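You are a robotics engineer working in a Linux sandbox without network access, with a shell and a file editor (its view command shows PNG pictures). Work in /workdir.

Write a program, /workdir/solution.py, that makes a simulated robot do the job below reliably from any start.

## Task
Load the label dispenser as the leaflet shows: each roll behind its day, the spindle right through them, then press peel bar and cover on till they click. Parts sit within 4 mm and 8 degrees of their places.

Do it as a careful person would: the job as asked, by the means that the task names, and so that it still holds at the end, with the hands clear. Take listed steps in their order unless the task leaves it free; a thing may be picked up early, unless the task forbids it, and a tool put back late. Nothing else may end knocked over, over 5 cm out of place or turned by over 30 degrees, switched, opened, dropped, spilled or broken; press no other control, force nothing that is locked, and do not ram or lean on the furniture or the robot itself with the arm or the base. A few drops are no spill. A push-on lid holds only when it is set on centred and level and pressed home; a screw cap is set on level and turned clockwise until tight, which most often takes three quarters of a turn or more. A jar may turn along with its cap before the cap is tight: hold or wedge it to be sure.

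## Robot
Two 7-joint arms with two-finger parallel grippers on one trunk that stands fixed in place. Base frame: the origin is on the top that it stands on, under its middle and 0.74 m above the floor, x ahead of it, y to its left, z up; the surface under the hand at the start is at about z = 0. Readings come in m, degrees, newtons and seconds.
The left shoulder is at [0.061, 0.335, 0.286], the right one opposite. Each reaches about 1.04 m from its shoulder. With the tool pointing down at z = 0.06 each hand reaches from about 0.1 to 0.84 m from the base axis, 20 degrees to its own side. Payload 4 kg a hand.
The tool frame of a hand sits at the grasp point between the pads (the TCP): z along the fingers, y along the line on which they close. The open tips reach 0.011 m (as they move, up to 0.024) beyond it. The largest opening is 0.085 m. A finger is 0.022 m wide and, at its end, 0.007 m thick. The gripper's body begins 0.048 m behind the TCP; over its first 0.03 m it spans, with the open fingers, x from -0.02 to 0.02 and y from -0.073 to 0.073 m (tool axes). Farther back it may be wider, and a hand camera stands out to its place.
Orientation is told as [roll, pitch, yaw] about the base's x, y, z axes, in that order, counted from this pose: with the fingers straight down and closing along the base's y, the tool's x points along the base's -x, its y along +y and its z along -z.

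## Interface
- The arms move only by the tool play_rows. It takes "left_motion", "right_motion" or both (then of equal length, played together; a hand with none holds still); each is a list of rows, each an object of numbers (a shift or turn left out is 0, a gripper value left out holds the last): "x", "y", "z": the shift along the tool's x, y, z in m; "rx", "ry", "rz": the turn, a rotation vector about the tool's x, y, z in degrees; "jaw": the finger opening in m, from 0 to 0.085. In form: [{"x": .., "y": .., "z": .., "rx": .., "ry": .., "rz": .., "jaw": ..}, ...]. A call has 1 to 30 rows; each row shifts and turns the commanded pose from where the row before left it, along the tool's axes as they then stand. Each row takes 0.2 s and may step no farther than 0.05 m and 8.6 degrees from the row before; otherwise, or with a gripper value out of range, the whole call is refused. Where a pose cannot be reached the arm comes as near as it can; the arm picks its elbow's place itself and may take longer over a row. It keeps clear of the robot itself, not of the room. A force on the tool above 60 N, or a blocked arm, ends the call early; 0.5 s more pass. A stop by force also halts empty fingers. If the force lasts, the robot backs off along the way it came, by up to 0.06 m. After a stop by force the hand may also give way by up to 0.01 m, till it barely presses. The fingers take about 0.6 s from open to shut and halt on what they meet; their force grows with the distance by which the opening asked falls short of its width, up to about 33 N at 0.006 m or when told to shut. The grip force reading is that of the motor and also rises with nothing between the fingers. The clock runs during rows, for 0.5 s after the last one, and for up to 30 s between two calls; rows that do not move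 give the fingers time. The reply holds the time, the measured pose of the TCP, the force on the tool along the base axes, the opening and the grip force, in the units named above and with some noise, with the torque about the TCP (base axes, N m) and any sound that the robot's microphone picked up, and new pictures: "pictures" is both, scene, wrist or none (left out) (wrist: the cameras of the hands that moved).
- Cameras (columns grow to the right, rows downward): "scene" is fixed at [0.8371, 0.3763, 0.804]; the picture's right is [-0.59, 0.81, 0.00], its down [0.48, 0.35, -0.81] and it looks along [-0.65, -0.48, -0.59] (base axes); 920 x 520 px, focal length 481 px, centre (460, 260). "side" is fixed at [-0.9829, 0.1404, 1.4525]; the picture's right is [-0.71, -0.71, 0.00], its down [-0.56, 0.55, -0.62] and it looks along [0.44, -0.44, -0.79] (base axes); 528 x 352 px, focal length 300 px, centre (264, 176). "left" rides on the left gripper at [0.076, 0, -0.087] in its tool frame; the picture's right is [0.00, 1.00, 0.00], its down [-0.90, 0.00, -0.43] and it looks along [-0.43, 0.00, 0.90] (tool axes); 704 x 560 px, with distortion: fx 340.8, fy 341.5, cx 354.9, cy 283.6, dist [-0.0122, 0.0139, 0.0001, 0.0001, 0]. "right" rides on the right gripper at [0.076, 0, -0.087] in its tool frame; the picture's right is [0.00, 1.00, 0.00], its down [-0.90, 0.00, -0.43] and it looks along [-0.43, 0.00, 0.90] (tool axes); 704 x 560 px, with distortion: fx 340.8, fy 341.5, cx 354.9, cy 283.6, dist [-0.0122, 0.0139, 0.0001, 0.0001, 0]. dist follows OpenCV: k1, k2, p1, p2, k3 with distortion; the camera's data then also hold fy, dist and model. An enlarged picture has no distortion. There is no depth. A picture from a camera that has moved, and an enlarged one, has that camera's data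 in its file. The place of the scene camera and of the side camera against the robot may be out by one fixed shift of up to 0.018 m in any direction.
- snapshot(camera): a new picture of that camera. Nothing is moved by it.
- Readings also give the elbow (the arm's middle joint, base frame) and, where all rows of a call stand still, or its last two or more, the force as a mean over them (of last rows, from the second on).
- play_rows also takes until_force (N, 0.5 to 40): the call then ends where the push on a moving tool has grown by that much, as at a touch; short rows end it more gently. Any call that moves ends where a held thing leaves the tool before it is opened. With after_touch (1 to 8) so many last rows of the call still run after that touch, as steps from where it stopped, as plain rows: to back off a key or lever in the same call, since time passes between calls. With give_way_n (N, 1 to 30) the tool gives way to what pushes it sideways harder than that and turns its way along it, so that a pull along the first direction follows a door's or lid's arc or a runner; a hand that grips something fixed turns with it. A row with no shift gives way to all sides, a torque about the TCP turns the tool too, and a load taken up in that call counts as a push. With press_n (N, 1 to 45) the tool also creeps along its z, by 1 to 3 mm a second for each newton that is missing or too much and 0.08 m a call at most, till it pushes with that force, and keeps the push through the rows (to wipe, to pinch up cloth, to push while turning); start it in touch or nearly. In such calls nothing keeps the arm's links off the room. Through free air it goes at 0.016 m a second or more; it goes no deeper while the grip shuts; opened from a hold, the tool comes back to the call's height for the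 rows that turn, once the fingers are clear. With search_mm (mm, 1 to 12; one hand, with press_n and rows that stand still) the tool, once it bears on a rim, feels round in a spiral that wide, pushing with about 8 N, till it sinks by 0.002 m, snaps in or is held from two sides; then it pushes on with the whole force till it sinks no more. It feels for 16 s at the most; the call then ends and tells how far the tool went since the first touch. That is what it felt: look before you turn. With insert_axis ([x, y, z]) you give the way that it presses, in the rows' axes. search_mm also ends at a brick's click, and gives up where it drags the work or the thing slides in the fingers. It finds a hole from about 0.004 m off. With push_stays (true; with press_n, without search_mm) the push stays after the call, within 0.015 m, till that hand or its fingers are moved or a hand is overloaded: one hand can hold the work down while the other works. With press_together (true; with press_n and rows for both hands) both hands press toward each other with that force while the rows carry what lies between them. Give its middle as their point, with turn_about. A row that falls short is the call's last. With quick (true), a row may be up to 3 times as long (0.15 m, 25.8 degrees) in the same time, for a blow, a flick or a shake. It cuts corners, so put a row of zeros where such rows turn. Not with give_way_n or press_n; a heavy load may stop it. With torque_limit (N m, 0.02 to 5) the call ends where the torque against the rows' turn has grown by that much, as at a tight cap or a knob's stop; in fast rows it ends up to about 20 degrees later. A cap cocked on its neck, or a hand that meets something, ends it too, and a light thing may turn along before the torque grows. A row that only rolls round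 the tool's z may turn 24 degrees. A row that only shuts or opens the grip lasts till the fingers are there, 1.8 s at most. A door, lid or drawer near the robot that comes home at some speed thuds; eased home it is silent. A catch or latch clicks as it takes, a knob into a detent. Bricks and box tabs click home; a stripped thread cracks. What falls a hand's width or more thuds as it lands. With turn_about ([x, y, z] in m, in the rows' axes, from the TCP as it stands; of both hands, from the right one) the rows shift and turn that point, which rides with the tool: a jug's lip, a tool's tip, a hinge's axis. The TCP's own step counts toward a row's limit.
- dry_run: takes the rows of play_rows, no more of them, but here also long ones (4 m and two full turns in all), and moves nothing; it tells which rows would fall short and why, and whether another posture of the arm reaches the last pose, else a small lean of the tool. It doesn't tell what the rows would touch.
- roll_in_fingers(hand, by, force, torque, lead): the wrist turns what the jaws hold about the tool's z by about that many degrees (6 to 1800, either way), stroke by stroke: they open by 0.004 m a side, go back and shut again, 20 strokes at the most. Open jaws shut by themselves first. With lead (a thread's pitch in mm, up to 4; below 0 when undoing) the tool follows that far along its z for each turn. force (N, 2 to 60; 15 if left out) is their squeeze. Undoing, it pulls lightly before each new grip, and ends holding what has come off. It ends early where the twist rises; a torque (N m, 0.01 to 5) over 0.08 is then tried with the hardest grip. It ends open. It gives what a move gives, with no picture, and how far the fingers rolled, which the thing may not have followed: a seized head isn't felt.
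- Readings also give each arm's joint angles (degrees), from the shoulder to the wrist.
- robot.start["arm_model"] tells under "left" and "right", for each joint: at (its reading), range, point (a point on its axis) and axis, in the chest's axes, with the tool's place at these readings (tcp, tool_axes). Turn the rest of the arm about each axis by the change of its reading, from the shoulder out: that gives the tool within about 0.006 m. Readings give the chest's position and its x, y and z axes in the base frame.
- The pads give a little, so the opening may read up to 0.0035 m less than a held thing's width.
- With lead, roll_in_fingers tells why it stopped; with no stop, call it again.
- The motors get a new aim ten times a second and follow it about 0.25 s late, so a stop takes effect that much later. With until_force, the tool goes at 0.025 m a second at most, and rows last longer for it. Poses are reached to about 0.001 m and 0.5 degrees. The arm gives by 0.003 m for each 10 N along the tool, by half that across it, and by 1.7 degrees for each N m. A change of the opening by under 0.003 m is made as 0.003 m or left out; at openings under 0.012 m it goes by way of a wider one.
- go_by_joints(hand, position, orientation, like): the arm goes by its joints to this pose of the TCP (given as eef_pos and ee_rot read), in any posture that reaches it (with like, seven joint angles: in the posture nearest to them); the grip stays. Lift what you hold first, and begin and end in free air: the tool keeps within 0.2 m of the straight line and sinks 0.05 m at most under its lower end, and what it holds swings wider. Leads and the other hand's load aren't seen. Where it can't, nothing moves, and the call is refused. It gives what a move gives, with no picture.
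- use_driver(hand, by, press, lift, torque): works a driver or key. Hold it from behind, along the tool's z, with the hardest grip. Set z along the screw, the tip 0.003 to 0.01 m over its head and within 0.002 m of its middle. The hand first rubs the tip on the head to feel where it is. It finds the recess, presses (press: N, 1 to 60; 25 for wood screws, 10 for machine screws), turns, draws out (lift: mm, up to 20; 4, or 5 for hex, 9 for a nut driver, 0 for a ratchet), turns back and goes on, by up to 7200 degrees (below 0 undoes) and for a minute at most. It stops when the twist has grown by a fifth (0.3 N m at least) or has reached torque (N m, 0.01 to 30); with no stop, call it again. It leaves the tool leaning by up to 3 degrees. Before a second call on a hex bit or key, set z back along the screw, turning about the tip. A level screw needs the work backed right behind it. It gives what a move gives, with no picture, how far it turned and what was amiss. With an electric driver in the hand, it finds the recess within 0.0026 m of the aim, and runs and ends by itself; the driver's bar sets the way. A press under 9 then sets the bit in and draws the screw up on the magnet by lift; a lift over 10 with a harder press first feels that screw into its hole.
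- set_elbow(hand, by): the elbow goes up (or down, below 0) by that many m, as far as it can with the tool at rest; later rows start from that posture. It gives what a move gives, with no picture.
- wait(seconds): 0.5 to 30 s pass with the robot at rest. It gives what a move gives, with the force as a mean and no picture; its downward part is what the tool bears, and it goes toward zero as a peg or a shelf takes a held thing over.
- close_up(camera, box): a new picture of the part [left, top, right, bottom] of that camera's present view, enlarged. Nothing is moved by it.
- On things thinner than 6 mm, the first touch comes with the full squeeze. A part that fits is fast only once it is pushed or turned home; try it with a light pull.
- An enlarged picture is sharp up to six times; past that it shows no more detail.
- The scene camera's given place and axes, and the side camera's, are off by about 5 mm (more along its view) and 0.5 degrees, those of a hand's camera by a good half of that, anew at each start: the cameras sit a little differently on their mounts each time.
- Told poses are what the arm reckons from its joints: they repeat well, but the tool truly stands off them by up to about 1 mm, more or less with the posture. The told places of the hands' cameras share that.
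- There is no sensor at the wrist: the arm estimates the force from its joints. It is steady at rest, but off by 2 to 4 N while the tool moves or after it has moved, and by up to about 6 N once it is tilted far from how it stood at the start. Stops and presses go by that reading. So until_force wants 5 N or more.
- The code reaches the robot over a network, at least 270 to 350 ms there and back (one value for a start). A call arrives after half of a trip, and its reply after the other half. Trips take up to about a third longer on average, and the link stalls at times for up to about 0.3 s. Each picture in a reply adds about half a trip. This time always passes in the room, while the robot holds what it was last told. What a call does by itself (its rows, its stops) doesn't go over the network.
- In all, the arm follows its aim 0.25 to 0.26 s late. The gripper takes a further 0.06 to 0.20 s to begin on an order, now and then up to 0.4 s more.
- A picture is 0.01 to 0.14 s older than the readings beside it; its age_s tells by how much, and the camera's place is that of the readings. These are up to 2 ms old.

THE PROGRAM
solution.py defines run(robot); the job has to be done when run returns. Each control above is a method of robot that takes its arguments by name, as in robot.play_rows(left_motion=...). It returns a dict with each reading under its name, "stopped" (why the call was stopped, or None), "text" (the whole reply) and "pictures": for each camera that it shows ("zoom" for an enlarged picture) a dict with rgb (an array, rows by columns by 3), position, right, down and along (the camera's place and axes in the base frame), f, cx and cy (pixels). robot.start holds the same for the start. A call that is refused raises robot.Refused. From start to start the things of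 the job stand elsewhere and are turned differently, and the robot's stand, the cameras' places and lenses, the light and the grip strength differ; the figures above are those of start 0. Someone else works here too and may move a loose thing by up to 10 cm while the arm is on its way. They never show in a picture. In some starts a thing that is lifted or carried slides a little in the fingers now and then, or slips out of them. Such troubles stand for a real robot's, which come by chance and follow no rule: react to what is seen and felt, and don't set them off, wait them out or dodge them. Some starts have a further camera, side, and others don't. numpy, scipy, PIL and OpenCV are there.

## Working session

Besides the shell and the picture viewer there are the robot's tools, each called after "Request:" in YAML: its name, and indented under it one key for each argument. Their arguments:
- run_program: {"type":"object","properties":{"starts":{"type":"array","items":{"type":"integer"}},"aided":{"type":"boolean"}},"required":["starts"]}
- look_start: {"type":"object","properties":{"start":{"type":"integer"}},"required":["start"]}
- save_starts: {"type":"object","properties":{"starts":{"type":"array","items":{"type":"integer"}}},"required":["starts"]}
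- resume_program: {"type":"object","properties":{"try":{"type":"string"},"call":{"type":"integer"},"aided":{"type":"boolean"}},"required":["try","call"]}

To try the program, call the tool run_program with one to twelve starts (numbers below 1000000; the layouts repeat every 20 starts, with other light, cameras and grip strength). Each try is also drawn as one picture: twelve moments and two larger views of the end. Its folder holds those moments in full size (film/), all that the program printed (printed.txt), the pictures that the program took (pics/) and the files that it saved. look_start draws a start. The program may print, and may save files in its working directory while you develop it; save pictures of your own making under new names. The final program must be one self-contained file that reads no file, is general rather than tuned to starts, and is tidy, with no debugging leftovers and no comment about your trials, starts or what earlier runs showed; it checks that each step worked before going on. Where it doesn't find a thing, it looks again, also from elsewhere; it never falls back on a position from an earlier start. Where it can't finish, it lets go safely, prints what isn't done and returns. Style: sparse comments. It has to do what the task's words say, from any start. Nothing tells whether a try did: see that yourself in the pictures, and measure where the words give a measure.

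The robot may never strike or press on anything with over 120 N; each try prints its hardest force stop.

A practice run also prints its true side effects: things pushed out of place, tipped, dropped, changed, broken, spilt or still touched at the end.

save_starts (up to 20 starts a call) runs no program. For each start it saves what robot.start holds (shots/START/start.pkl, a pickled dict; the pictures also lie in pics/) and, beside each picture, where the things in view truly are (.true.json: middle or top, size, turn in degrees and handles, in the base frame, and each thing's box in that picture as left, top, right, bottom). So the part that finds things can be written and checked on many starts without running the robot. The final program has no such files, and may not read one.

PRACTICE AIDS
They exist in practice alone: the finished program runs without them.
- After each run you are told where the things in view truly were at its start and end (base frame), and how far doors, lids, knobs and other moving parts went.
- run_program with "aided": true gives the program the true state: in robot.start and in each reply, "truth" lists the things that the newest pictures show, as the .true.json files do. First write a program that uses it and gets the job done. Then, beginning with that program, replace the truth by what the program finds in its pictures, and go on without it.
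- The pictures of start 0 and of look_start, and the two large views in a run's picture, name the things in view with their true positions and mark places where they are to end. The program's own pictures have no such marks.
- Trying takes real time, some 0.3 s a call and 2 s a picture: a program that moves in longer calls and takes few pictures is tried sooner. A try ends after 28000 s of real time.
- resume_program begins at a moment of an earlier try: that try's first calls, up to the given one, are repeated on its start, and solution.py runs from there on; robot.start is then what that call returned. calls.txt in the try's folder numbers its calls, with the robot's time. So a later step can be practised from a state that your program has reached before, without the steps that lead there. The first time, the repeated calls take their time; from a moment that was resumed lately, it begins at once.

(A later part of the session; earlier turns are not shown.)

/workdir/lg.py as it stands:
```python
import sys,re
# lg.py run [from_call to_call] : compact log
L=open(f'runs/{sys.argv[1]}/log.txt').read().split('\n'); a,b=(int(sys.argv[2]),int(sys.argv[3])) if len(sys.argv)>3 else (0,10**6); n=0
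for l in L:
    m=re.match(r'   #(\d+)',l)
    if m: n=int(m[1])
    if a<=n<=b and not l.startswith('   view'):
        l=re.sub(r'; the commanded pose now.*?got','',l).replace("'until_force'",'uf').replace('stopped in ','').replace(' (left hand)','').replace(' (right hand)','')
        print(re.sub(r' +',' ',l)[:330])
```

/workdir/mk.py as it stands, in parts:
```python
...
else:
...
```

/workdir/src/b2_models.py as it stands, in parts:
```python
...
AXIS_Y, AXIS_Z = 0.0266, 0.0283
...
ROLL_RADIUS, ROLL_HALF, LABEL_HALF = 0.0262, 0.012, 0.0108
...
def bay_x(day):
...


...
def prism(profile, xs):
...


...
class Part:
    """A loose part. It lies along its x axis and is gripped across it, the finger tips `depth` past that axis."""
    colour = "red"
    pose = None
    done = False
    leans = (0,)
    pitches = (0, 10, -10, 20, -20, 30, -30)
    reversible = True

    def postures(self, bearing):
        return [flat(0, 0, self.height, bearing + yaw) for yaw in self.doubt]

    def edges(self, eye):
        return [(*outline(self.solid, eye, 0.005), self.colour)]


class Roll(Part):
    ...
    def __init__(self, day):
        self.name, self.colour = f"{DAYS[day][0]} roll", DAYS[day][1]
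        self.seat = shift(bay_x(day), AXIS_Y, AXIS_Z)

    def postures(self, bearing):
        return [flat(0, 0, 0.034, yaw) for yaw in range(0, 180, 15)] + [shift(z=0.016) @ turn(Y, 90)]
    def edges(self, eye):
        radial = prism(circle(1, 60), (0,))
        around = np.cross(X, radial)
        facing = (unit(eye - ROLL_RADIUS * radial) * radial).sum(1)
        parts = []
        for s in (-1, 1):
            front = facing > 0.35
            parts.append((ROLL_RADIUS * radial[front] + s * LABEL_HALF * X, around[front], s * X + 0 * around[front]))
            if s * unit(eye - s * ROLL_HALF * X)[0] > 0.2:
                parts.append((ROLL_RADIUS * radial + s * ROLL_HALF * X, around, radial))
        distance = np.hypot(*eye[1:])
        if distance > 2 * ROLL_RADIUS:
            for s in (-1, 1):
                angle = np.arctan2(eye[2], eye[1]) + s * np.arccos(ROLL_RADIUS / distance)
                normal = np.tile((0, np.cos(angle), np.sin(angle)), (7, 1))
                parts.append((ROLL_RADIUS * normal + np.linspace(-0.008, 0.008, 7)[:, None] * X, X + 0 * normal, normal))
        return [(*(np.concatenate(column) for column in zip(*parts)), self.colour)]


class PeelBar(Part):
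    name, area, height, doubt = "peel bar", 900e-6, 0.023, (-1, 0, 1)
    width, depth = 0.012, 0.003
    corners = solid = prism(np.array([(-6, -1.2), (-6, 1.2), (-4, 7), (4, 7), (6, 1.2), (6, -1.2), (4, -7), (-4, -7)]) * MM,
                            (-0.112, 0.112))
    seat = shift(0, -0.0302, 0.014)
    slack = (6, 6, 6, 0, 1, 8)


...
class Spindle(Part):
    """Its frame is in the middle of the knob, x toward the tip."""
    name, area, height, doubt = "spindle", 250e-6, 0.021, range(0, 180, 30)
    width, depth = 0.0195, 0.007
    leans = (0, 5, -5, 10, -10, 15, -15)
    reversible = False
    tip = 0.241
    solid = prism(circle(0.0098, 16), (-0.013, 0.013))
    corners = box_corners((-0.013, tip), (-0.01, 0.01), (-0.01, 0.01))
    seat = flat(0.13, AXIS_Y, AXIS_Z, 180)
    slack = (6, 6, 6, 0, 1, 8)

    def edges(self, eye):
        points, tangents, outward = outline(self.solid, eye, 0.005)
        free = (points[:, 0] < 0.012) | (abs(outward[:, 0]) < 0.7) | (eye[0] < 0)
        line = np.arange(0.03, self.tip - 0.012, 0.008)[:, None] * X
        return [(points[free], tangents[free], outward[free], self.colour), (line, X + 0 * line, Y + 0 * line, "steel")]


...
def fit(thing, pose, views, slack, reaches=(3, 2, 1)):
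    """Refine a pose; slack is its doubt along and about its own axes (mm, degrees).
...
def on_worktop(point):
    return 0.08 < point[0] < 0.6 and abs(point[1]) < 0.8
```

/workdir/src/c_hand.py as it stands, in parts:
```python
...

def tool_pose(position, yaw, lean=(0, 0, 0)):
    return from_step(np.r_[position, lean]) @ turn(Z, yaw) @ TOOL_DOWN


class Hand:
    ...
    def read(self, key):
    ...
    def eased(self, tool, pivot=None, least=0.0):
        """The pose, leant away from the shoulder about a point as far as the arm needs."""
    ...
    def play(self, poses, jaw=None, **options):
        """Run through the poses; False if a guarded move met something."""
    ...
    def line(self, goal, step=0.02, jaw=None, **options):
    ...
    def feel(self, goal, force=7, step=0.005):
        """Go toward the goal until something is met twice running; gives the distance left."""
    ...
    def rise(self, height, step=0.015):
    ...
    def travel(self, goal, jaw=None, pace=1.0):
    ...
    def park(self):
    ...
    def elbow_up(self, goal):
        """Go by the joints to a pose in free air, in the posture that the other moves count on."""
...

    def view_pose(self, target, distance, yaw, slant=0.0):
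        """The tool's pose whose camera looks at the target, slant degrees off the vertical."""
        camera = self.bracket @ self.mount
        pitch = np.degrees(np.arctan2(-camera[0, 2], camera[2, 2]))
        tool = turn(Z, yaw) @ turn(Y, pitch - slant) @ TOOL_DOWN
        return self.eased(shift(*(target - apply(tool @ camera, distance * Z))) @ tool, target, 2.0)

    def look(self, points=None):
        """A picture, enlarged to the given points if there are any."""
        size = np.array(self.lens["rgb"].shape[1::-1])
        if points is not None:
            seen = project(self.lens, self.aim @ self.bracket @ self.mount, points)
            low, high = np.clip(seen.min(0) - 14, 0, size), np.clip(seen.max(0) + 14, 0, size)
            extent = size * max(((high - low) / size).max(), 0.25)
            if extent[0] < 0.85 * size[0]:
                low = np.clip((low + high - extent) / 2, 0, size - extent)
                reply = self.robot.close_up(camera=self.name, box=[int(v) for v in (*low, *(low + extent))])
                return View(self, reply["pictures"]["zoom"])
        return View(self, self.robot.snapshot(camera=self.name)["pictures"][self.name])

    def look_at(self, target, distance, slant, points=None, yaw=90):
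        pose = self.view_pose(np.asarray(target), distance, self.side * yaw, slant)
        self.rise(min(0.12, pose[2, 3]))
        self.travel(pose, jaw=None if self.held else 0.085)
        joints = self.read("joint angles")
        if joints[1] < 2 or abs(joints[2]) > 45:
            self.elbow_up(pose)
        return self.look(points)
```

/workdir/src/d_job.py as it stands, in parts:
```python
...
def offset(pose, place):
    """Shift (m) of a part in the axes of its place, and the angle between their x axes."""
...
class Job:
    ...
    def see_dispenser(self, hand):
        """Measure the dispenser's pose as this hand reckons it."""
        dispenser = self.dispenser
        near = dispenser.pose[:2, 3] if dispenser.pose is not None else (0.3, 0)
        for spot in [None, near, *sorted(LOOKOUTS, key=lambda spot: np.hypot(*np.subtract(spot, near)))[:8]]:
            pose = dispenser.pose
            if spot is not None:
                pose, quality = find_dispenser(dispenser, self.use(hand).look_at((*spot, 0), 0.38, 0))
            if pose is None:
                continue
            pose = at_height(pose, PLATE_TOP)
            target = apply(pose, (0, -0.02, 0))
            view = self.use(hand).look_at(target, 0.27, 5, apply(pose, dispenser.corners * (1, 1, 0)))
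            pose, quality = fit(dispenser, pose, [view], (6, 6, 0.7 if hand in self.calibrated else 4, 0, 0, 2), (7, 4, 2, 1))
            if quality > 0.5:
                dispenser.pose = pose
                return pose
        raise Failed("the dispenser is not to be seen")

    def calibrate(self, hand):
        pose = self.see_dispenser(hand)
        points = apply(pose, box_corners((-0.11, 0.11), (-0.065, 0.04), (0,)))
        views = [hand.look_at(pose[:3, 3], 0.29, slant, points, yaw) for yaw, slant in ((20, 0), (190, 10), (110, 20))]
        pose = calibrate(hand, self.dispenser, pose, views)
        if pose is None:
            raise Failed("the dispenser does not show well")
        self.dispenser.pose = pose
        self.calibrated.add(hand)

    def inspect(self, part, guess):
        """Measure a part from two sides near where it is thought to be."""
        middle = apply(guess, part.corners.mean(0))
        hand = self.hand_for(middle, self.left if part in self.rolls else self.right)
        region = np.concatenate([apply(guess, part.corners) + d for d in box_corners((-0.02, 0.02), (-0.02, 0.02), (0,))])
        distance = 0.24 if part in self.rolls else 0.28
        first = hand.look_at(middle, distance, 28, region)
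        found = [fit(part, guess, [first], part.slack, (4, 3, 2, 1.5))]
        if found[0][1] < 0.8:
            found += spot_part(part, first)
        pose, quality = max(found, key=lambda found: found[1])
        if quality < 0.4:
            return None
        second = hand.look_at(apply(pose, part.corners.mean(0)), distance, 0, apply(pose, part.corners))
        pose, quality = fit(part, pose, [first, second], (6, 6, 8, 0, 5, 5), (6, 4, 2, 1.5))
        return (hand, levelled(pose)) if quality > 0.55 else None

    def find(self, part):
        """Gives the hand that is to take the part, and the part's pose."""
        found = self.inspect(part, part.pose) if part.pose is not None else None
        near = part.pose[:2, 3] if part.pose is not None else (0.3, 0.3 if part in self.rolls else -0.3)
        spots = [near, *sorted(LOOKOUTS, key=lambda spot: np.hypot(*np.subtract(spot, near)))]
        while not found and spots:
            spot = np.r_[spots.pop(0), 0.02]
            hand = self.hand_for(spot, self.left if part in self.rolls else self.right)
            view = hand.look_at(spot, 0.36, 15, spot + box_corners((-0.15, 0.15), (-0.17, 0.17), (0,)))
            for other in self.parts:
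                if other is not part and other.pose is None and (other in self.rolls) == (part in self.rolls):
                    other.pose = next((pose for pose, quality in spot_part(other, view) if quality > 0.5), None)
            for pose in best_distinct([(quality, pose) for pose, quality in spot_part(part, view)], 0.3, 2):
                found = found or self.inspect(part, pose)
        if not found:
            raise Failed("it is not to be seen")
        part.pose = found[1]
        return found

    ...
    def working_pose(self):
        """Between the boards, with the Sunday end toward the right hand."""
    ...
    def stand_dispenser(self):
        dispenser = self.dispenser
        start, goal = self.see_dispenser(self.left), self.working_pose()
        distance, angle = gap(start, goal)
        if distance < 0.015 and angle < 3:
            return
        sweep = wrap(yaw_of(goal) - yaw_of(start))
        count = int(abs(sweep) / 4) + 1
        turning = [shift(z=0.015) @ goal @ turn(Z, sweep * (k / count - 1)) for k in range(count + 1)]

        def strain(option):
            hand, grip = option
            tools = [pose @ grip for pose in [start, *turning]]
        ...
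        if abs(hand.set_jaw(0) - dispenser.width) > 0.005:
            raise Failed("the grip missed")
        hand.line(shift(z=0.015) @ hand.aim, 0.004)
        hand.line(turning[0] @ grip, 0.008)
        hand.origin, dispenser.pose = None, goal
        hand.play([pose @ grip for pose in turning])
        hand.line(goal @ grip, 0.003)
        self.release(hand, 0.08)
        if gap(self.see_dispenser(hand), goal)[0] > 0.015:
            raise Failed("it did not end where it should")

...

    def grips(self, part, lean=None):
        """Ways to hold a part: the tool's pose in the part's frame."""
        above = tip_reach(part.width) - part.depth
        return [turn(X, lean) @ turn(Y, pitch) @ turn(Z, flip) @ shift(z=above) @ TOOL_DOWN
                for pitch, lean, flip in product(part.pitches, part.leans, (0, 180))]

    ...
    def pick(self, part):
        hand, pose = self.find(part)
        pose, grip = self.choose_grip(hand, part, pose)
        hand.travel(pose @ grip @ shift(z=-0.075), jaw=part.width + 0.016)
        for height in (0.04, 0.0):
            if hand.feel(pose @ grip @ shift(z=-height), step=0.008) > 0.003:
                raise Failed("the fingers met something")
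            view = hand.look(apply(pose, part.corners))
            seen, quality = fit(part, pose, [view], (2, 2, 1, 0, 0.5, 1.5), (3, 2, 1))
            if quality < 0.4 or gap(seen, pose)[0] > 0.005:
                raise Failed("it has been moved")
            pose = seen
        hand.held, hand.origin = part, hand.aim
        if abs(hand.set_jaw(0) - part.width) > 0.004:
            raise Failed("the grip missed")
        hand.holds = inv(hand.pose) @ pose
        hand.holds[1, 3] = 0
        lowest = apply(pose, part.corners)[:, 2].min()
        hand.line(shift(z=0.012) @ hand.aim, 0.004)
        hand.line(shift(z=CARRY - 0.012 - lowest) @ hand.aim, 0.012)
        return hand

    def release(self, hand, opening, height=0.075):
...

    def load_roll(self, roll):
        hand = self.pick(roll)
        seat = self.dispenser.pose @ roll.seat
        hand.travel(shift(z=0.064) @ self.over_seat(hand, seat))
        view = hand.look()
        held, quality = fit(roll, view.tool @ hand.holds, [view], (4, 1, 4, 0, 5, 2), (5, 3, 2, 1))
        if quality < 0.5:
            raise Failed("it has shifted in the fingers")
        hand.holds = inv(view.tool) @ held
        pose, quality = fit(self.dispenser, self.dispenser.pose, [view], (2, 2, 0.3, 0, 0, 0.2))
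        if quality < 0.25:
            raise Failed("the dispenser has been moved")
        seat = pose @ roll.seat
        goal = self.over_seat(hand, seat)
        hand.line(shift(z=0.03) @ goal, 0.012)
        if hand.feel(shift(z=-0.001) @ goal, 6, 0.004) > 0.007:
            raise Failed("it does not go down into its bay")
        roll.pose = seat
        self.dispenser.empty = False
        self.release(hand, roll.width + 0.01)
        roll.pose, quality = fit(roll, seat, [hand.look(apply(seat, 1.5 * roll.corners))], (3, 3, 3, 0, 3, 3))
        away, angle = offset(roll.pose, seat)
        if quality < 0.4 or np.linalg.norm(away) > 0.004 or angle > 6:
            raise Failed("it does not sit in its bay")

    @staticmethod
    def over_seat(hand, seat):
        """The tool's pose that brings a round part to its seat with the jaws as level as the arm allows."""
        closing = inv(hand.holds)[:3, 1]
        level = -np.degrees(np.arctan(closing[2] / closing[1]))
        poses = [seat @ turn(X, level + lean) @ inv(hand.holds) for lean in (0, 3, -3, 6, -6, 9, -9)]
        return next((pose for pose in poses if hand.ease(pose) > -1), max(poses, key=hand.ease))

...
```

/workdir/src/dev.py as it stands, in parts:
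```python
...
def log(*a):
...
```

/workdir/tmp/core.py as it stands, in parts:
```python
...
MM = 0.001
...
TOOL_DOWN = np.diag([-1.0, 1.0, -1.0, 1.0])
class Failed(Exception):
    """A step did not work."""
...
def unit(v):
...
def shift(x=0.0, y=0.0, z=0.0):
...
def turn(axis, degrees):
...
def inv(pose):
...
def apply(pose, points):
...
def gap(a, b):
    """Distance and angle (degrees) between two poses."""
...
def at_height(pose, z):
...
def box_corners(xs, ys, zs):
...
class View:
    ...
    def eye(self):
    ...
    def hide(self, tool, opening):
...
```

View /workdir/tmp/a.png

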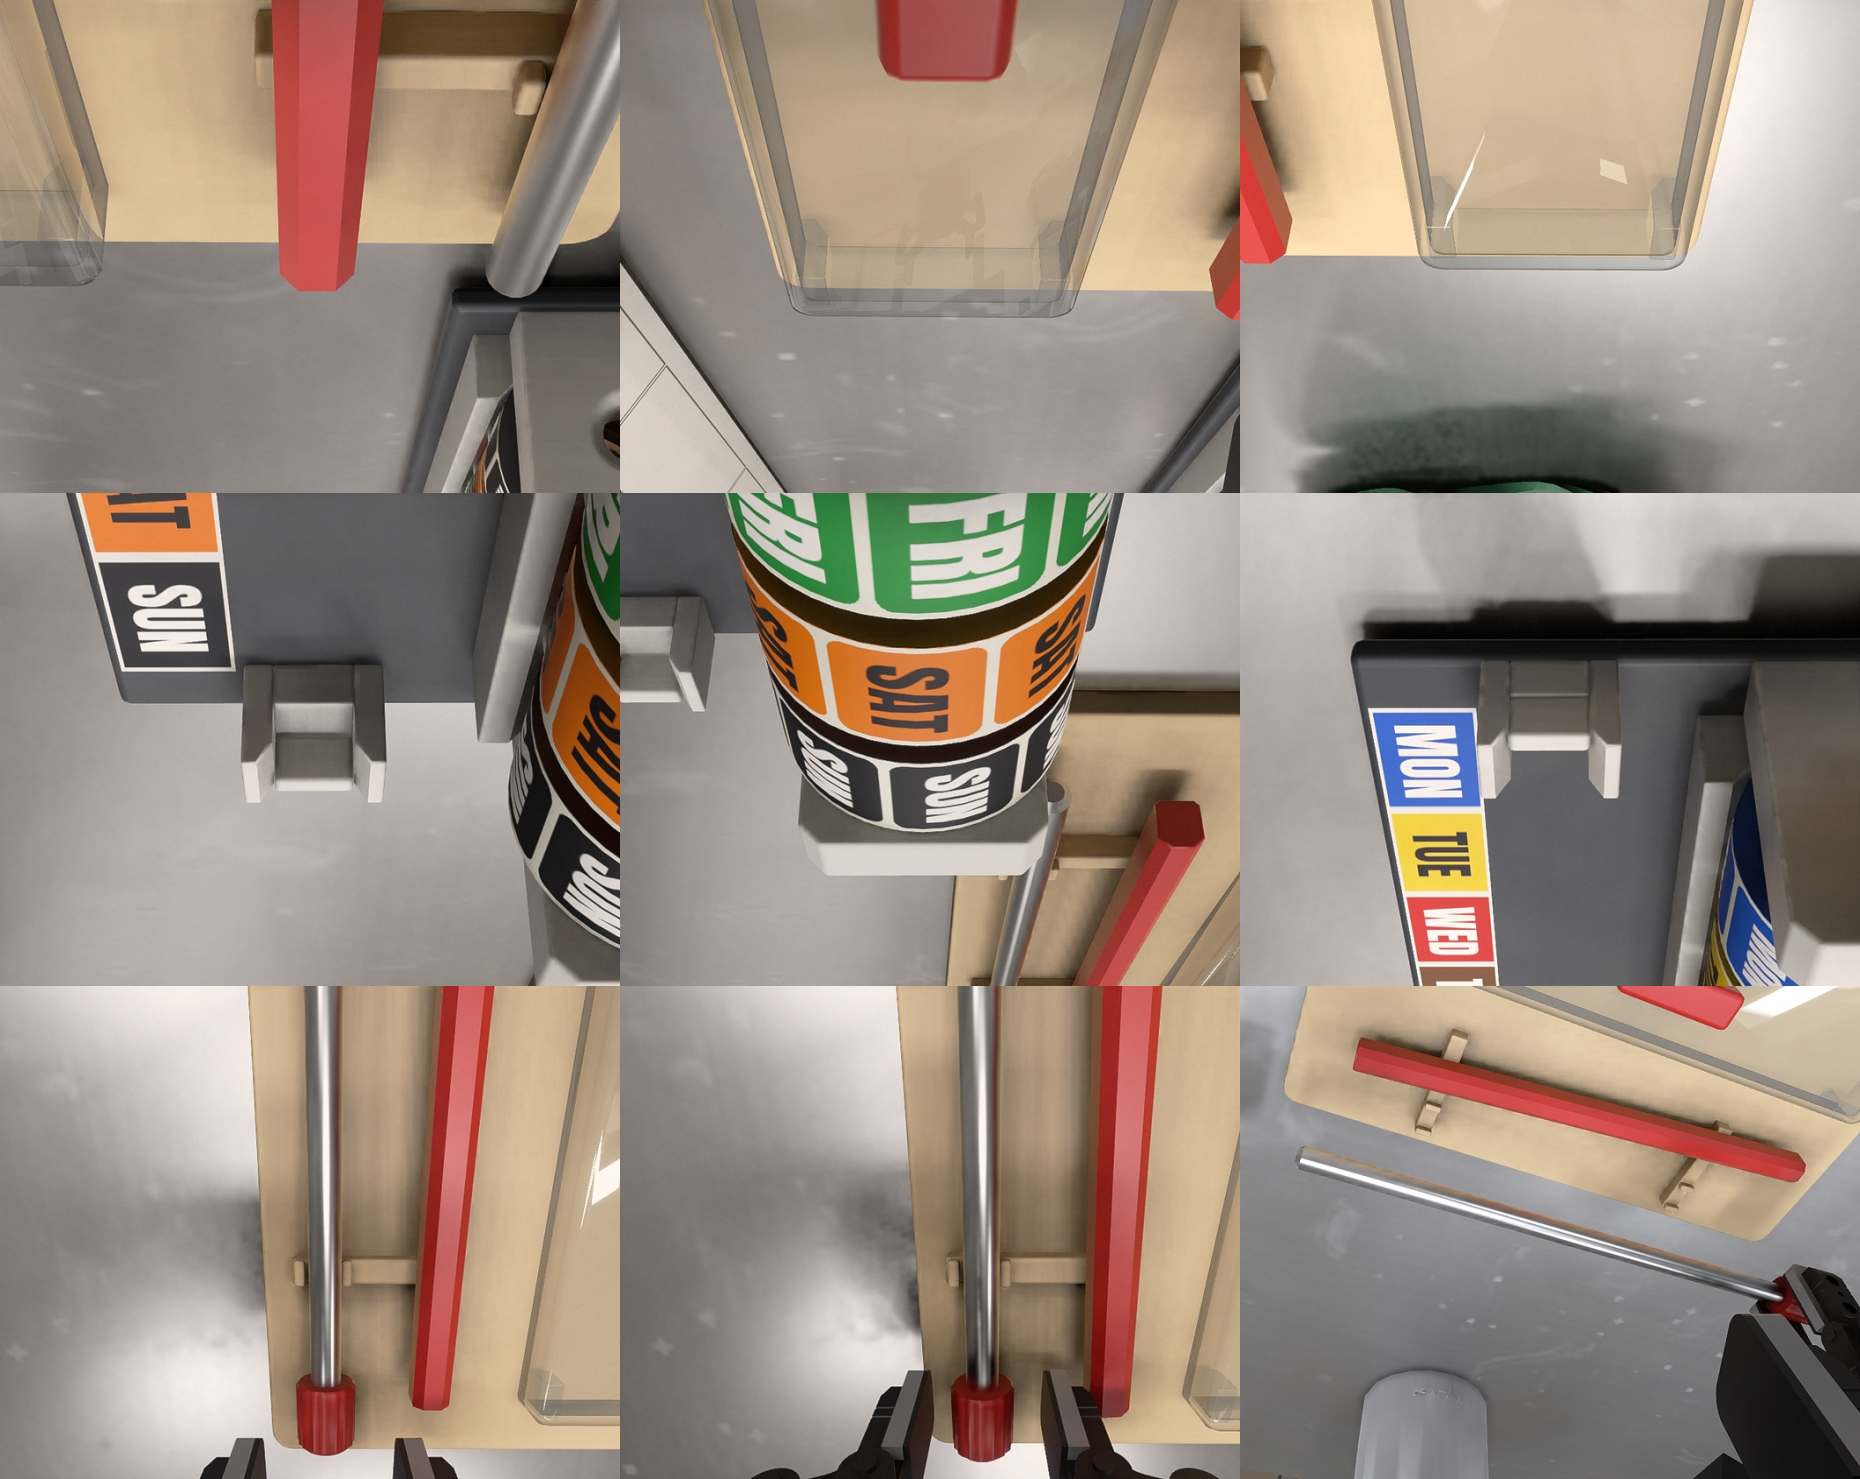

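```bash
cd /workdir && python3 - <<'E'
s=open('src/c_hand.py').read()
a=s.index('    def view_pose'); b=s.index('    def look(self')
s=s[:a]+'''    def view_pose(self, target, distance, slant, yaw, swing):
        """The tool's pose whose camera looks at the target, slant degrees off the vertical and swung about it."""
        camera = self.bracket @ self.mount
        pitch = np.degrees(np.arctan2(-camera[0, 2], camera[2, 2]))
        tool = swing @ turn(Z, self.side * yaw) @ turn(Y, pitch - slant) @ TOOL_DOWN
        while True:
            pose = self.eased(shift(*(target - apply(tool @ camera, distance * Z))) @ tool, target, 2.0)
            if pose[2, 3] >= safe_height(pose):
                return pose
            distance += 0.02

'''+s[b:]
a=s.index('    def look_at(self')
s=s[:a]+'''    def look_at(self, target, distance, slant, points=None, yaw=90, swing=np.eye(4)):
        pose = self.view_pose(np.asarray(target), distance, slant, yaw, swing)
        self.rise(min(0.12, pose[2, 3]))
        self.travel(pose, jaw=None if self.held else 0.085)
        joints = self.read("joint angles")
        if joints[1] < 2 or abs(joints[2]) > 45:
            self.elbow_up(pose)
        return self.look(points)
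'''
s=s.replace('''def tool_pose(''','''def safe_height(tool):
    """Above this the hand is clear of the parts and of the leaflet, which leans back at the rear of the worktop."""
    return float(np.clip(1.4 * (tool[0, 3] - 0.35), 0.1, 0.3))


def tool_pose(''')
open('src/c_hand.py','w').write(s)

s=open('src/b2_models.py').read()
s=s.replace("prism(np.array([(-6, -1.2), (-6, 1.2), (-4, 7), (4, 7), (6, 1.2), (6, -1.2), (4, -7), (-4, -7)]) * MM,\n                            (-0.112, 0.112))","np.r_[box_corners((-0.112, 0.112), (-0.006, 0.006), (-0.0042, 0.0042)),\n                            box_corners((-0.112, 0.112), (-0.0034, 0.0034), (-0.007, 0.007))]")
s=s.replace("    reversible = True\n","    reversible = True\n    margin, along = 0.016, 0.0\n")
s=s.replace("    width, depth = 0.012, 0.003\n","    width, depth, margin, along = 0.012, 0.003, 0.012, 0.03\n")
s=s.replace("    width, depth = 0.0195, 0.007\n","    width, depth, margin = 0.0195, 0.007, 0.007\n")
s=s.replace("0.08 < point[0] < 0.6","0.08 < point[0] < 0.55")
s=s.replace('''        self.seat = shift(bay_x(day), AXIS_Y, AXIS_Z)
''','''        self.seat = shift(bay_x(day), AXIS_Y, AXIS_Z)
        self.among_others = False
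''')
s=s.replace('''            front = facing > 0.35
''','''            front = facing > (0.6 if self.among_others else 0.35)
''').replace("if s * unit(eye - s * ROLL_HALF * X)[0] > 0.2:","if s * unit(eye - s * ROLL_HALF * X)[0] > 0.2 and not self.among_others:")
open('src/b2_models.py','w').write(s)

s=open('src/d_job.py').read()
s=s.replace('''        first = hand.look_at(middle, distance, 28, region)
''','''        slant, swing = (28, np.eye(4)) if part in self.rolls else (0, self.swing_out(hand, guess, 28))
        first = hand.look_at(middle, distance, slant, region, swing=swing)
''')
s=s.replace('''    def find(self, part):''','''    @staticmethod
    def swing_out(hand, pose, degrees):
        """A turn about a part's long axis that takes the hand away from its shoulder."""
        axis = pose[:3, 0]
        return turn(axis, degrees * np.sign(np.cross(axis, Z) @ (pose[:3, 3] - hand.shoulder)))

    def find(self, part):''')
s=s.replace('''        return [turn(X, lean) @ turn(Y, pitch) @ turn(Z, flip) @ shift(z=above) @ TOOL_DOWN
''','''        return [turn(X, lean) @ turn(Y, pitch) @ turn(Z, flip) @ shift(-part.along, 0, above) @ TOOL_DOWN
''').replace("def grips(self, part, lean=None)","def grips(self, part)")
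s=s.replace('''        hand.travel(pose @ grip @ shift(z=-0.075), jaw=part.width + 0.016)
''','''        hover = pose @ grip @ shift(z=-0.075)
        hand.travel(at_height(hover, max(hover[2, 3], safe_height(hover))), jaw=part.width + part.margin)
''')
a=s.index('    def load_roll'); b=s.index('    @staticmethod\n    def over_seat')
s=s[:a]+'''    def bring_over(self, hand, part, height):
        """Hold a part above its seat and look at both; gives the tool's pose that seats it."""
        goal = self.over_seat(hand, self.dispenser.pose @ part.seat)
        hand.travel(at_height(goal, max(goal[2, 3] + height, hand.aim[2, 3])), pace=0.8)
        if hand.aim[2, 3] > goal[2, 3] + height + 0.005 and hand.feel(shift(z=height) @ goal, step=0.008) > 0.003:
            raise Failed("something is in the way")
        view = hand.look()
        held, quality = fit(part, view.tool @ hand.holds, [view], (4, 1, 3, 0, 4, 1), (5, 3, 2, 1))
        if quality < 0.45:
            raise Failed("it has shifted in the fingers")
        hand.holds = inv(view.tool) @ held
        pose, quality = fit(self.dispenser, self.dispenser.pose, [view], (1.5, 1.5, 0.3, 0, 0, 0.1))
        if quality < 0.25:
            raise Failed("the dispenser has been moved")
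        return self.over_seat(hand, pose @ part.seat)

    def load_roll(self, roll):
        hand = self.pick(roll)
        goal = self.bring_over(hand, roll, 0.063)
        hand.line(shift(z=0.03) @ goal, 0.012)
        if hand.feel(shift(z=-0.001) @ goal, 6, 0.004) > 0.007:
            raise Failed("it does not go down into its bay")
        roll.pose = self.dispenser.pose @ roll.seat
        self.dispenser.empty = False
        self.release(hand, roll.width + 0.01)
        if not self.seated(roll, [self.see_dispenser(hand)]):
            raise Failed("it does not sit in its bay")

    def seated(self, part, views):
        seat = self.dispenser.pose @ part.seat
        part.among_others = True
        pose, quality = fit(part, seat, views, (3, 3, 3, 0, 2, 2), (4, 3, 2, 1))
        part.among_others = False
        away, angle = offset(pose, seat)
        return quality > 0.4 and np.linalg.norm(away) < 0.004 and angle < 6

    def insert_spindle(self):
        spindle, dispenser = self.spindle, self.dispenser
        hand = self.pick(spindle)
        other = self.hands[hand is self.left]
        back = shift(-(spindle.tip - 0.013 + 0.03))
        start = self.over_seat(hand, dispenser.pose @ spindle.seat @ back, True)
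        hand.travel(at_height(start, hand.aim[2, 3]), pace=0.7)
        hand.feel(start)
        for _ in range(3):
            held = hand.pose @ hand.holds
            target = apply(held, (0.19, 0, 0))
            region = np.r_[apply(held, spindle.corners), apply(dispenser.pose, box_corners((0, 0.11), (-0.065, 0), (0,)))]
            views = [other.look_at(target, 0.27, -8, region, swing=turn(Y, degrees)) for degrees in (38, 0)]
            for view in views:
                view.hide(hand.pose, hand.opening)
            held, quality = fit(spindle, held, views, (3, 2, 3, 0, 4, 1), (14, 8, 4, 2))
            dispenser.pose, seen = fit(dispenser, dispenser.pose, views, (3, 3, 0.7, 0, 0, 0.3), (4, 2, 1))
            hand.holds = inv(hand.pose) @ held
            wanted = dispenser.pose @ spindle.seat @ back
            miss = apply(inv(wanted) @ held, [(0, 0, 0), (spindle.tip, 0, 0)])[:, 1:]
            log('miss', miss * 1000, self.robot.truth.get('roll spindle'))
            if abs(miss).max() < 0.001:
                break
            hand.line(self.over_seat(hand, wanted, True), 0.003)
        other.park()
        goal = hand.aim @ hand.holds @ inv(back) @ inv(hand.holds)
        for k in range(1, 9):
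            left = hand.feel(hand.aim @ hand.holds @ shift(min(0.04, gap(hand.aim, goal)[0] + 0.003)) @ inv(hand.holds), 8)
            log('to go', gap(hand.aim, goal)[0])
            if left > 0.001: break
        hand.look()
        self.release(hand, spindle.width + 0.008)

    def press_on(self, part):
        self.see_dispenser(self.right)
        hand = self.pick(part)
        goal = self.bring_over(hand, part, 0.03)
        log('left to go', hand.feel(goal, 8, 0.004))
        hand.look()
        hand.play([hand.aim] * 10, press_n=15)
        log('left to go', (hand.pose - goal)[:3, 3])
        hand.play([hand.aim] * 10, press_n=35)
        log('left to go', (hand.pose - goal)[:3, 3])
        hand.look()
        self.release(hand, part.width + 0.008)

'''+s[b:]
s=s.replace('''    def over_seat(hand, seat):''','''    def over_seat(hand, seat, keep=False):''')
s=s.replace('''        closing = inv(hand.holds)[:3, 1]
''','''        if not isinstance(hand.held, (Roll, Spindle)):
            return seat @ inv(hand.holds)
        if keep:
            return seat @ turn(X, -10 * np.sign(seat[0, 1]) - np.degrees(np.arctan(inv(hand.holds)[2, 1] / inv(hand.holds)[1, 1]))) @ inv(hand.holds)
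        closing = inv(hand.holds)[:3, 1]
''')
s=s.replace('''                dispenser.pose = pose
                return pose
''','''                dispenser.pose = pose
                return view
''').replace('''        pose = self.see_dispenser(hand)
        points''','''        self.see_dispenser(hand)
        pose = self.dispenser.pose
        points''').replace('''        start, goal = self.see_dispenser(self.left), self.working_pose()
''','''        self.see_dispenser(self.left)
        start, goal = dispenser.pose, self.working_pose()
''').replace('''        if gap(self.see_dispenser(hand), goal)[0] > 0.015:''','''        self.see_dispenser(hand)
        if gap(dispenser.pose, goal)[0] > 0.015:''')
open('src/d_job.py','w').write(s)
E
cat > x.py <<'E'
def experiment(job, robot):
    L, R = job.hands
    job.rolls[6].done = True
    v = job.see_dispenser(L)
    log([job.seated(r, [v]) for r in job.rolls])
    job.insert_spindle()
    job.see_dispenser(R)
    job.press_on(job.bar)
    job.press_on(job.cover)
    job.see_dispenser(R)
    R.look_at(apply(job.dispenser.pose, (0, 0, 0.03)), 0.27, 0, apply(job.dispenser.pose, job.dispenser.corners), swing=turn(Y, 45))
    R.park()
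E
python3 mk.py 013_start0 58 x.py
```

```text
state at call 196
```

Request:
resume_program:
  try: "013_start0"
  call: 196
  aided: true

```text
start 0: the program crashed; ended at 490 s after 77 calls; force stops 0; side effects: none; picture: runs/015_start0/film.png
truly, at the start (base frame, m): label dispenser middle [0.28, -0.039, 0.032], turned 151.0 degrees; monday label roll middle [0.244, 0.243, 0.034], turned 7.0 degrees; tuesday label roll middle [0.339, 0.17, 0.034], turned 7.0 degrees; wednesday label roll middle [0.319, 0.336, 0.034], turned 7.0 degrees; thursday label roll middle [0.25, 0.187, 0.034], turned 7.0 degrees; friday label roll middle [0.326, 0.281, 0.034], turned 7.0 degrees; saturday label roll middle [0.237, 0.298, 0.034], turned 7.0 degrees; sunday label roll middle [0.332, 0.225, 0.034], turned 7.0 degrees; roll spindle middle [0.312, -0.321, 0.021], turned 179.0 degrees; peel bar middle [0.347, -0.32, 0.023], turned -91.0 degrees; dispenser cover middle [0.414, -0.321, 0.025], turned -91.0 degrees; parts rest middle [0.372, -0.32, 0.01], turned -91.0 degrees; label dispenser leaflet middle [0.581, -0.036, 0.133], turned -87.0 degrees; roll board middle [0.286, 0.248, 0.007], turned -83.0 degrees
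truly, at the end (base frame, m): label dispenser middle [0.256, -0.03, 0.032], turned -90.0 degrees; monday label roll middle [0.282, 0.059, 0.036], turned 0.0 degrees; tuesday label roll middle [0.282, 0.03, 0.035], turned 180.0 degrees; wednesday label roll middle [0.283, -0.001, 0.035], turned 0.0 degrees; thursday label roll middle [0.283, -0.031, 0.035], turned 0.0 degrees; friday label roll middle [0.283, -0.061, 0.035], turned 180.0 degrees; saturday label roll middle [0.283, -0.09, 0.036], turned 0.0 degrees; sunday label roll middle [0.283, -0.121, 0.035], turned 180.0 degrees; roll spindle middle [0.283, -0.053, 0.032], turned -175.0 degrees; peel bar middle [0.227, -0.03, 0.023], turned -90.0 degrees; dispenser cover middle [0.414, -0.321, 0.025], turned -91.0 degrees; roll board middle [0.289, 0.248, 0.007], turned -83.0 degrees; label dispenser leaflet middle [0.581, -0.036, 0.133], turned -87.0 degrees; parts rest middle [0.372, -0.32, 0.01], turned -91.0 degrees
Traceback (most recent call last):
  File "solution.py", line 1255, in run
    experiment(job, robot)
    ~~~~~~~~~~^^^^^^^^^^^^
  File "solution.py", line 1272, in experiment
    job.press_on(job.bar)
    ~~~~~~~~~~~~^^^^^^^^^
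  File "solution.py", line 1135, in press_on
    self.release(hand, part.width + 0.008)
    ~~~~~~~~~~~~^^^^^^^^^^^^^^^^^^^^^^^^^^
  File "solution.py", line 1036, in release
    hand.line(shift(z=0.012) @ hand.aim, 0.006)
    ~~~~~~~~~^^^^^^^^^^^^^^^^^^^^^^^^^^^^^^^^^^
  File "solution.py", line 723, in line
    return self.play(poses, jaw, **options)
           ~~~~~~~~~^^^^^^^^^^^^^^^^^^^^^^^
  File "solution.py", line 711, in play
    raise Failed(f"the {self.name} arm did not get there")
<run_path>.Failed: the right arm did not get there
```

```bash
cd /workdir && python3 lg.py 015_start0 0 100 | grep -v "^ #[0-9]* t=... ..*85\.[0-9] j[^a-z]*$" | sed -E 's/ j[-0-9 ]+/ /; s/ in load_roll//' | cut -c1-300 | head -90
```

```text
fit dispenser in see_dispenser v[1]: [257.9 -30.5 7.4] yaw -90.59 tilt 0.00 q=0.75 moved [ 0.3 1.2 0.4 0. 0. -0.8]
fit Monday roll in seated v[1]: [285.8 60. 34.9] yaw -90.48 tilt -1.98 q=0.74 moved [ 0.1 0.4 -0.9 0. 2. 0.1]
fit Tuesday roll in seated v[1]: [284.4 28.3 39. ] yaw -90.78 tilt -0.24 q=0.76 moved [ 1.5 -0.7 3.3 0. 0.2 -0.2]
fit Wednesday roll in seated v[1]: [284.8 -2. 37.9] yaw -90.85 tilt -1.27 q=0.72 moved [ 1.5 0. 2.1 0. 1.3 -0.3]
fit Thursday roll in seated v[1]: [281.7 -32. 37.5] yaw -89.92 tilt -0.28 q=0.80 moved [ 1.2 -2.8 1.8 0. 0.3 0.7]
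fit Friday roll in seated v[1]: [284.9 -61.8 38.6] yaw -90.49 tilt 0.38 q=0.72 moved [ 0.7 0.7 2.8 0. -0.4 0.1]
fit Saturday roll in seated v[1]: [283.8 -90.9 38.6] yaw -90.28 tilt 0.17 q=0.65 moved [-0.5 -0.1 2.8 -0. -0.2 0.3]
fit Sunday roll in seated v[1]: [ 283.9 -121.7 37.3] yaw -89.99 tilt 0.71 q=0.73 moved [-0.1 0.3 1.6 -0. -0.7 0.6]
[np.True_, np.True_, np.True_, np.True_, np.True_, np.True_, np.True_]
fit spindle in inspect v[3]: [ 312.4 -433.7 22.4] yaw 89.71 tilt 0.43 q=0.76 moved [-1.5 -1.2 -0. 0. -0.3 0.5]
fit spindle in inspect v[3, 4]: [ 311. -435. 19.9] yaw 89.22 tilt 3.14 q=0.73 moved [-0.7 0.7 -1.3 -0. -2.8 0.2]
 #12 t=377 r [ 310.8 -440.1 111.7] [0.1, 3.2, -90.6] F[0.4, 0.6, -0.5] w26.8 
 #13 t=379 r [ 310.7 -437.9 76.9] [0.1, 3.2, -90.6] {uf: 7} F[-0.8, -0.1, -0.4] w26.8 
fit spindle in pick v[5]: [ 310.9 -431.8 23. ] yaw 89.23 tilt 3.25 q=0.84 moved [ 3.4 0.1 2.9 0. -0.1 0. ]
 #15 t=382 r [ 309.9 -431.9 39.8] [0.0, 3.2, -90.6] {uf: 7} F[-0.2, -0.1, -0.3] w26.8 
fit spindle in pick v[6]: [ 310.7 -430.4 24.2] yaw 89.20 tilt 3.28 q=0.83 moved [ 1.4 0.2 1.1 -0. -0. -0. ]
 #17 t=384 r [ 310.3 -432.1 40.1] [0.1, 3.2, -90.6] F[0.2, -0.2, -0.2] w19.6 
 #18 t=385 r [ 311. -432.5 53.2] [-0.1, 3.2, -90.6] F[-0.5, -0.4, -4.5] w19.6 
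 #19 t=387 r [ 310.6 -432.9 96.6] [-0.1, 3.1, -90.6] F[-1.0, -0.4, -3.4] w19.6 
 #20 t=388 r [ 283.1 -419.5 96.4] [-10.1, 0.1, -90.6] F[0.8, -0.2, -1.5] w19.6 
 #21 t=391 r [ 283.9 -419.3 52.1] [-10.1, 0.1, -90.6] {uf: 7} F[1.3, 0.4, -0.7] w19.6 
fit spindle in insert_spindle v[7, 8]: [ 279.1 -420.1 33.9] yaw 89.07 tilt -3.52 q=0.91 moved [-1.7 1.5 -2.7 -0. 3.6 -0.8]
fit dispenser in insert_spindle v[7, 8]: [260.7 -28.4 6.5] yaw -90.85 tilt 0.00 q=0.55 moved [-2.1 2.8 -0.9 0. 0. -0.3]
miss [[ 2.32916626 -0.88665784]
 [ 2.0156221 -15.69237911]] {'name': 'roll spindle', 'centre': [0.281, -0.31, 0.027], 'size': [0.02, 0.02, 0.254], 'yaw': -172.0, 'tilt': 87, 'foot_top_z': [0.007, 0.047]}
 #26 t=402 r [ 286.5 -416.6 53.7] [-10.0, 3.7, -90.5] F[-0.1, 0.3, -1.8] w19.6 
fit spindle in insert_spindle v[9, 10]: [ 281.7 -417.2 35. ] yaw 89.37 tilt -0.06 q=0.81 moved [-0.9 -0.1 -0.5 -0. 0.2 0.2]
fit dispenser in insert_spindle v[9, 10]: [260.6 -28.1 5.8] yaw -90.97 tilt 0.00 q=0.64 moved [-0.4 -0.1 -0.7 0. 0. -0.1]
miss [[-1.15740873 0.91094448]
 [ 0.27074927 0.63789487]] {'name': 'roll spindle', 'centre': [0.283, -0.306, 0.035], 'size': [0.02, 0.02, 0.254], 'yaw': 179.0, 'tilt': 90, 'foot_top_z': [0.022, 0.049]}
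 #31 t=409 r [ 285.6 -415.8 53.2] [-10.3, 3.8, -91.0] F[0.1, -0.2, -0.4] w19.6 
fit spindle in insert_spindle v[11, 12]: [ 282.4 -414.1 36.4] yaw 89.27 tilt -0.33 q=0.72 moved [ 2.2 -1.2 2.2 -0. 0.4 0.3]
fit dispenser in insert_spindle v[11, 12]: [260.1 -27.6 5.5] yaw -90.91 tilt 0.00 q=0.66 moved [-0.5 -0.5 -0.2 0. 0. 0.1]
miss [[-1.81805067 2.59904535]
 [-1.05920365 1.22685308]] {'name': 'roll spindle', 'centre': [0.283, -0.305, 0.035], 'size': [0.02, 0.02, 0.254], 'yaw': 178.0, 'tilt': 91, 'foot_top_z': [0.021, 0.049]}
 #36 t=416 r [ 283.7 -418. 51.5] [-10.1, 4.3, -91.5] F[-1.2, -0.7, -1.6] w19.6 
 #38 t=424 r [ 284.4 -378.1 51.3] [-10.1, 4.2, -91.4] {uf: 8} F[-0.2, -0.8, -1.8] w19.6 
to go 0.2179999999999989
 #39 t=427 r [ 284.3 -337.9 51.2] [-10.1, 4.3, -91.4] {uf: 8} F[1.2, -1.6, -1.5] w19.6 
to go 0.17799999999999663
 #40 t=430 r [ 285.3 -298. 52. ] [-10.2, 4.3, -91.4] {uf: 8} F[-2.5, -1.7, -2.3] w19.6 
to go 0.13799999999999446
 #41 t=432 r [ 285.7 -258.7 51.7] [-10.2, 4.3, -91.4] {uf: 8} F[1.2, -1.2, -0.7] w19.6 
to go 0.09799999999999226
 #42 t=435 r [ 285.8 -218.8 51.9] [-10.1, 4.3, -91.5] {uf: 8} F[-0.5, 0.2, -2.3] w19.6 
to go 0.05799999999999001
 #43 t=438 r [ 286.3 -178.7 52.4] [-10.2, 4.3, -91.4] {uf: 8} F[-1.8, -1.6, -1.4] w19.6 
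to go 0.017999999999987807
 #44 t=439 r [ 286.5 -160.2 52.8] [-10.2, 4.1, -91.3] {uf: 8} F[0.8, -6.4, 1.4] w19.6 
to go 0.003000000000002276
 #45 t=441 r [ 286.4 -159.9 52.8] [-10.1, 4.2, -91.3] {uf: 8} F[-0.1, 0.8, -1.6] w19.6 row 2: TOUCH
 #46 t=442 r [ 286.4 -159.8 52.8] [-10.1, 4.2, -91.3] {uf: 8} F[-0.1, 0.0, 0.5] w19.6 row 2: TOUCH
to go 0.0025840365837119933
 #48 t=444 r [ 286.3 -159.8 52.7] [-10.1, 4.2, -91.3] F[-0.2, 0.6, 0.2] w27.5 
 #49 t=445 r [ 286.3 -160. 64.8] [-10.0, 4.2, -91.3] F[-1.1, -0.9, -1.8] w27.5 
 #50 t=446 r [ 286. -159.8 127.7] [-10.0, 4.2, -91.2] F[0.2, 1.0, -1.1] w27.5 
fit dispenser in see_dispenser v[14]: [256.5 -29.6 7.4] yaw -89.83 tilt 0.00 q=0.73 moved [ 2.1 -3.5 0.4 0. 0. 1.1]
fit dispenser in see_dispenser v[15]: [256.6 -29.6 7.3] yaw -89.84 tilt 0.00 q=0.78 moved [-0.1 0.1 0.3 0. 0. -0. ]
fit peel bar in inspect v[16]: [ 348.4 -318. 23.3] yaw -90.01 tilt 1.53 q=1.00 moved [ 0. 1.6 2.5 -0. -0.1 0.7]
fit peel bar in inspect v[16, 17]: [ 347. -320.1 21.1] yaw -90.87 tilt -0.02 q=0.90 moved [ 2.1 -1.3 -2.2 0. 1.5 -0.9]
 #59 t=461 r [ 347.2 -290.2 116.8] [-0.1, -0.2, -90.6] F[0.3, -0.7, 0.1] w23.6 
 #60 t=463 r [ 347.2 -290. 82.6] [-0.1, -0.1, -90.6] {uf: 7} F[-0.1, -0.7, -1.5] w23.6 
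fit peel bar in pick v[18]: [ 346.6 -319.6 23. ] yaw -90.90 tilt -0.20 q=0.92 moved [-0.5 -0.4 1.9 -0. 0.2 -0. ]
 #62 t=466 r [ 346.4 -289.3 44.3] [-0.1, -0.1, -90.6] {uf: 7} F[-0.4, 0.2, 0.1] w23.6 
fit peel bar in pick v[19]: [ 346.4 -319.6 23.8] yaw -90.89 tilt -0.08 q=0.89 moved [-0. -0.2 0.8 0. -0.1 0. ]
 #64 t=467 r [ 346.6 -289.5 44.5] [0.0, -0.1, -90.6] F[-0.4, 0.2, -0.2] w12.1 
 #65 t=469 r [ 346.9 -289.7 56.1] [0.0, -0.1, -90.6] F[1.3, -0.2, -1.2] w12.1 
 #66 t=470 r [ 346.7 -289.6 98.2] [0.0, -0.1, -90.6] F[-0.4, 0.6, -1.4] w12.1 
 #67 t=474 r [2.249e+02 1.000e-01 9.650e+01] [0.1, -0.3, -89.7] F[-0.5, -0.6, -0.7] w12.1 
 #68 t=476 r [225.3 -0.6 71. ] [0.1, -0.3, -89.7] {uf: 7} F[-0.2, -0.5, -0.1] w12.1 
fit peel bar in bring_over v[20]: [225.6 -28. 51.7] yaw -89.72 tilt 0.44 q=0.95 moved [-1.7 0.7 1.3 -0. -0.3 0.3]
fit dispenser in bring_over v[20]: [256.8 -29.2 7.8] yaw -89.89 tilt 0.00 q=0.59 moved [-0.4 0.2 0.5 0. 0. -0. ]
 #70 t=479 r [225.6 -1.3 48. ] [0.1, -0.5, -89.7] {uf: 8} F[0.0, 0.2, 0.6] w12.1 row 8: TOUCH
 #71 t=480 r [225.6 -1.3 47.8] [0.1, 0.4, -89.8] {uf: 8} F[1.2, -0.3, 1.9] w12.1 row 2: TOUCH
left to go 0.006479185999020818
 #73 t=484 r [225.8 -0.3 44.8] [0.2, 0.7, -89.8] {'press_n': 15} F[-0.7, -1.7, 14.8] w12.1 
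left to go [-7.09821112e-05 6.94281586e-04 3.46629385e-03]
 #74 t=487 r [226.1 -0.5 44. ] [0.2, 0.5, -89.8] {'press_n': 35} F[-2.0, -7.4, 34.6] w12.1 heard: snap
left to go [0.00022902 0.00049428 0.00266629]
 #76 t=489 r [226.1 -0.5 44. ] [0.2, 0.5, -89.8] F[-0.9, -0.1, 1.2] w20.0 
 #77 t=490 r [225.3 -1.4 41.8] [0.2, 0.4, -89.8] F[-1.0, -0.5, -2.0] w20.0 
Traceback (most recent call last):
 File "solution.py", line 1255, in run
 experiment(job, robot)
 ~~~~~~~~~~^^^^^^^^^^^^
 File "solution.py", line 1272, in experiment
 job.press_on(job.bar)
 ~~~~~~~~~~~~^^^^^^^^^
 File "solution.py", line 1135, in press_on
 self.release(hand, part.width + 0.008)
```

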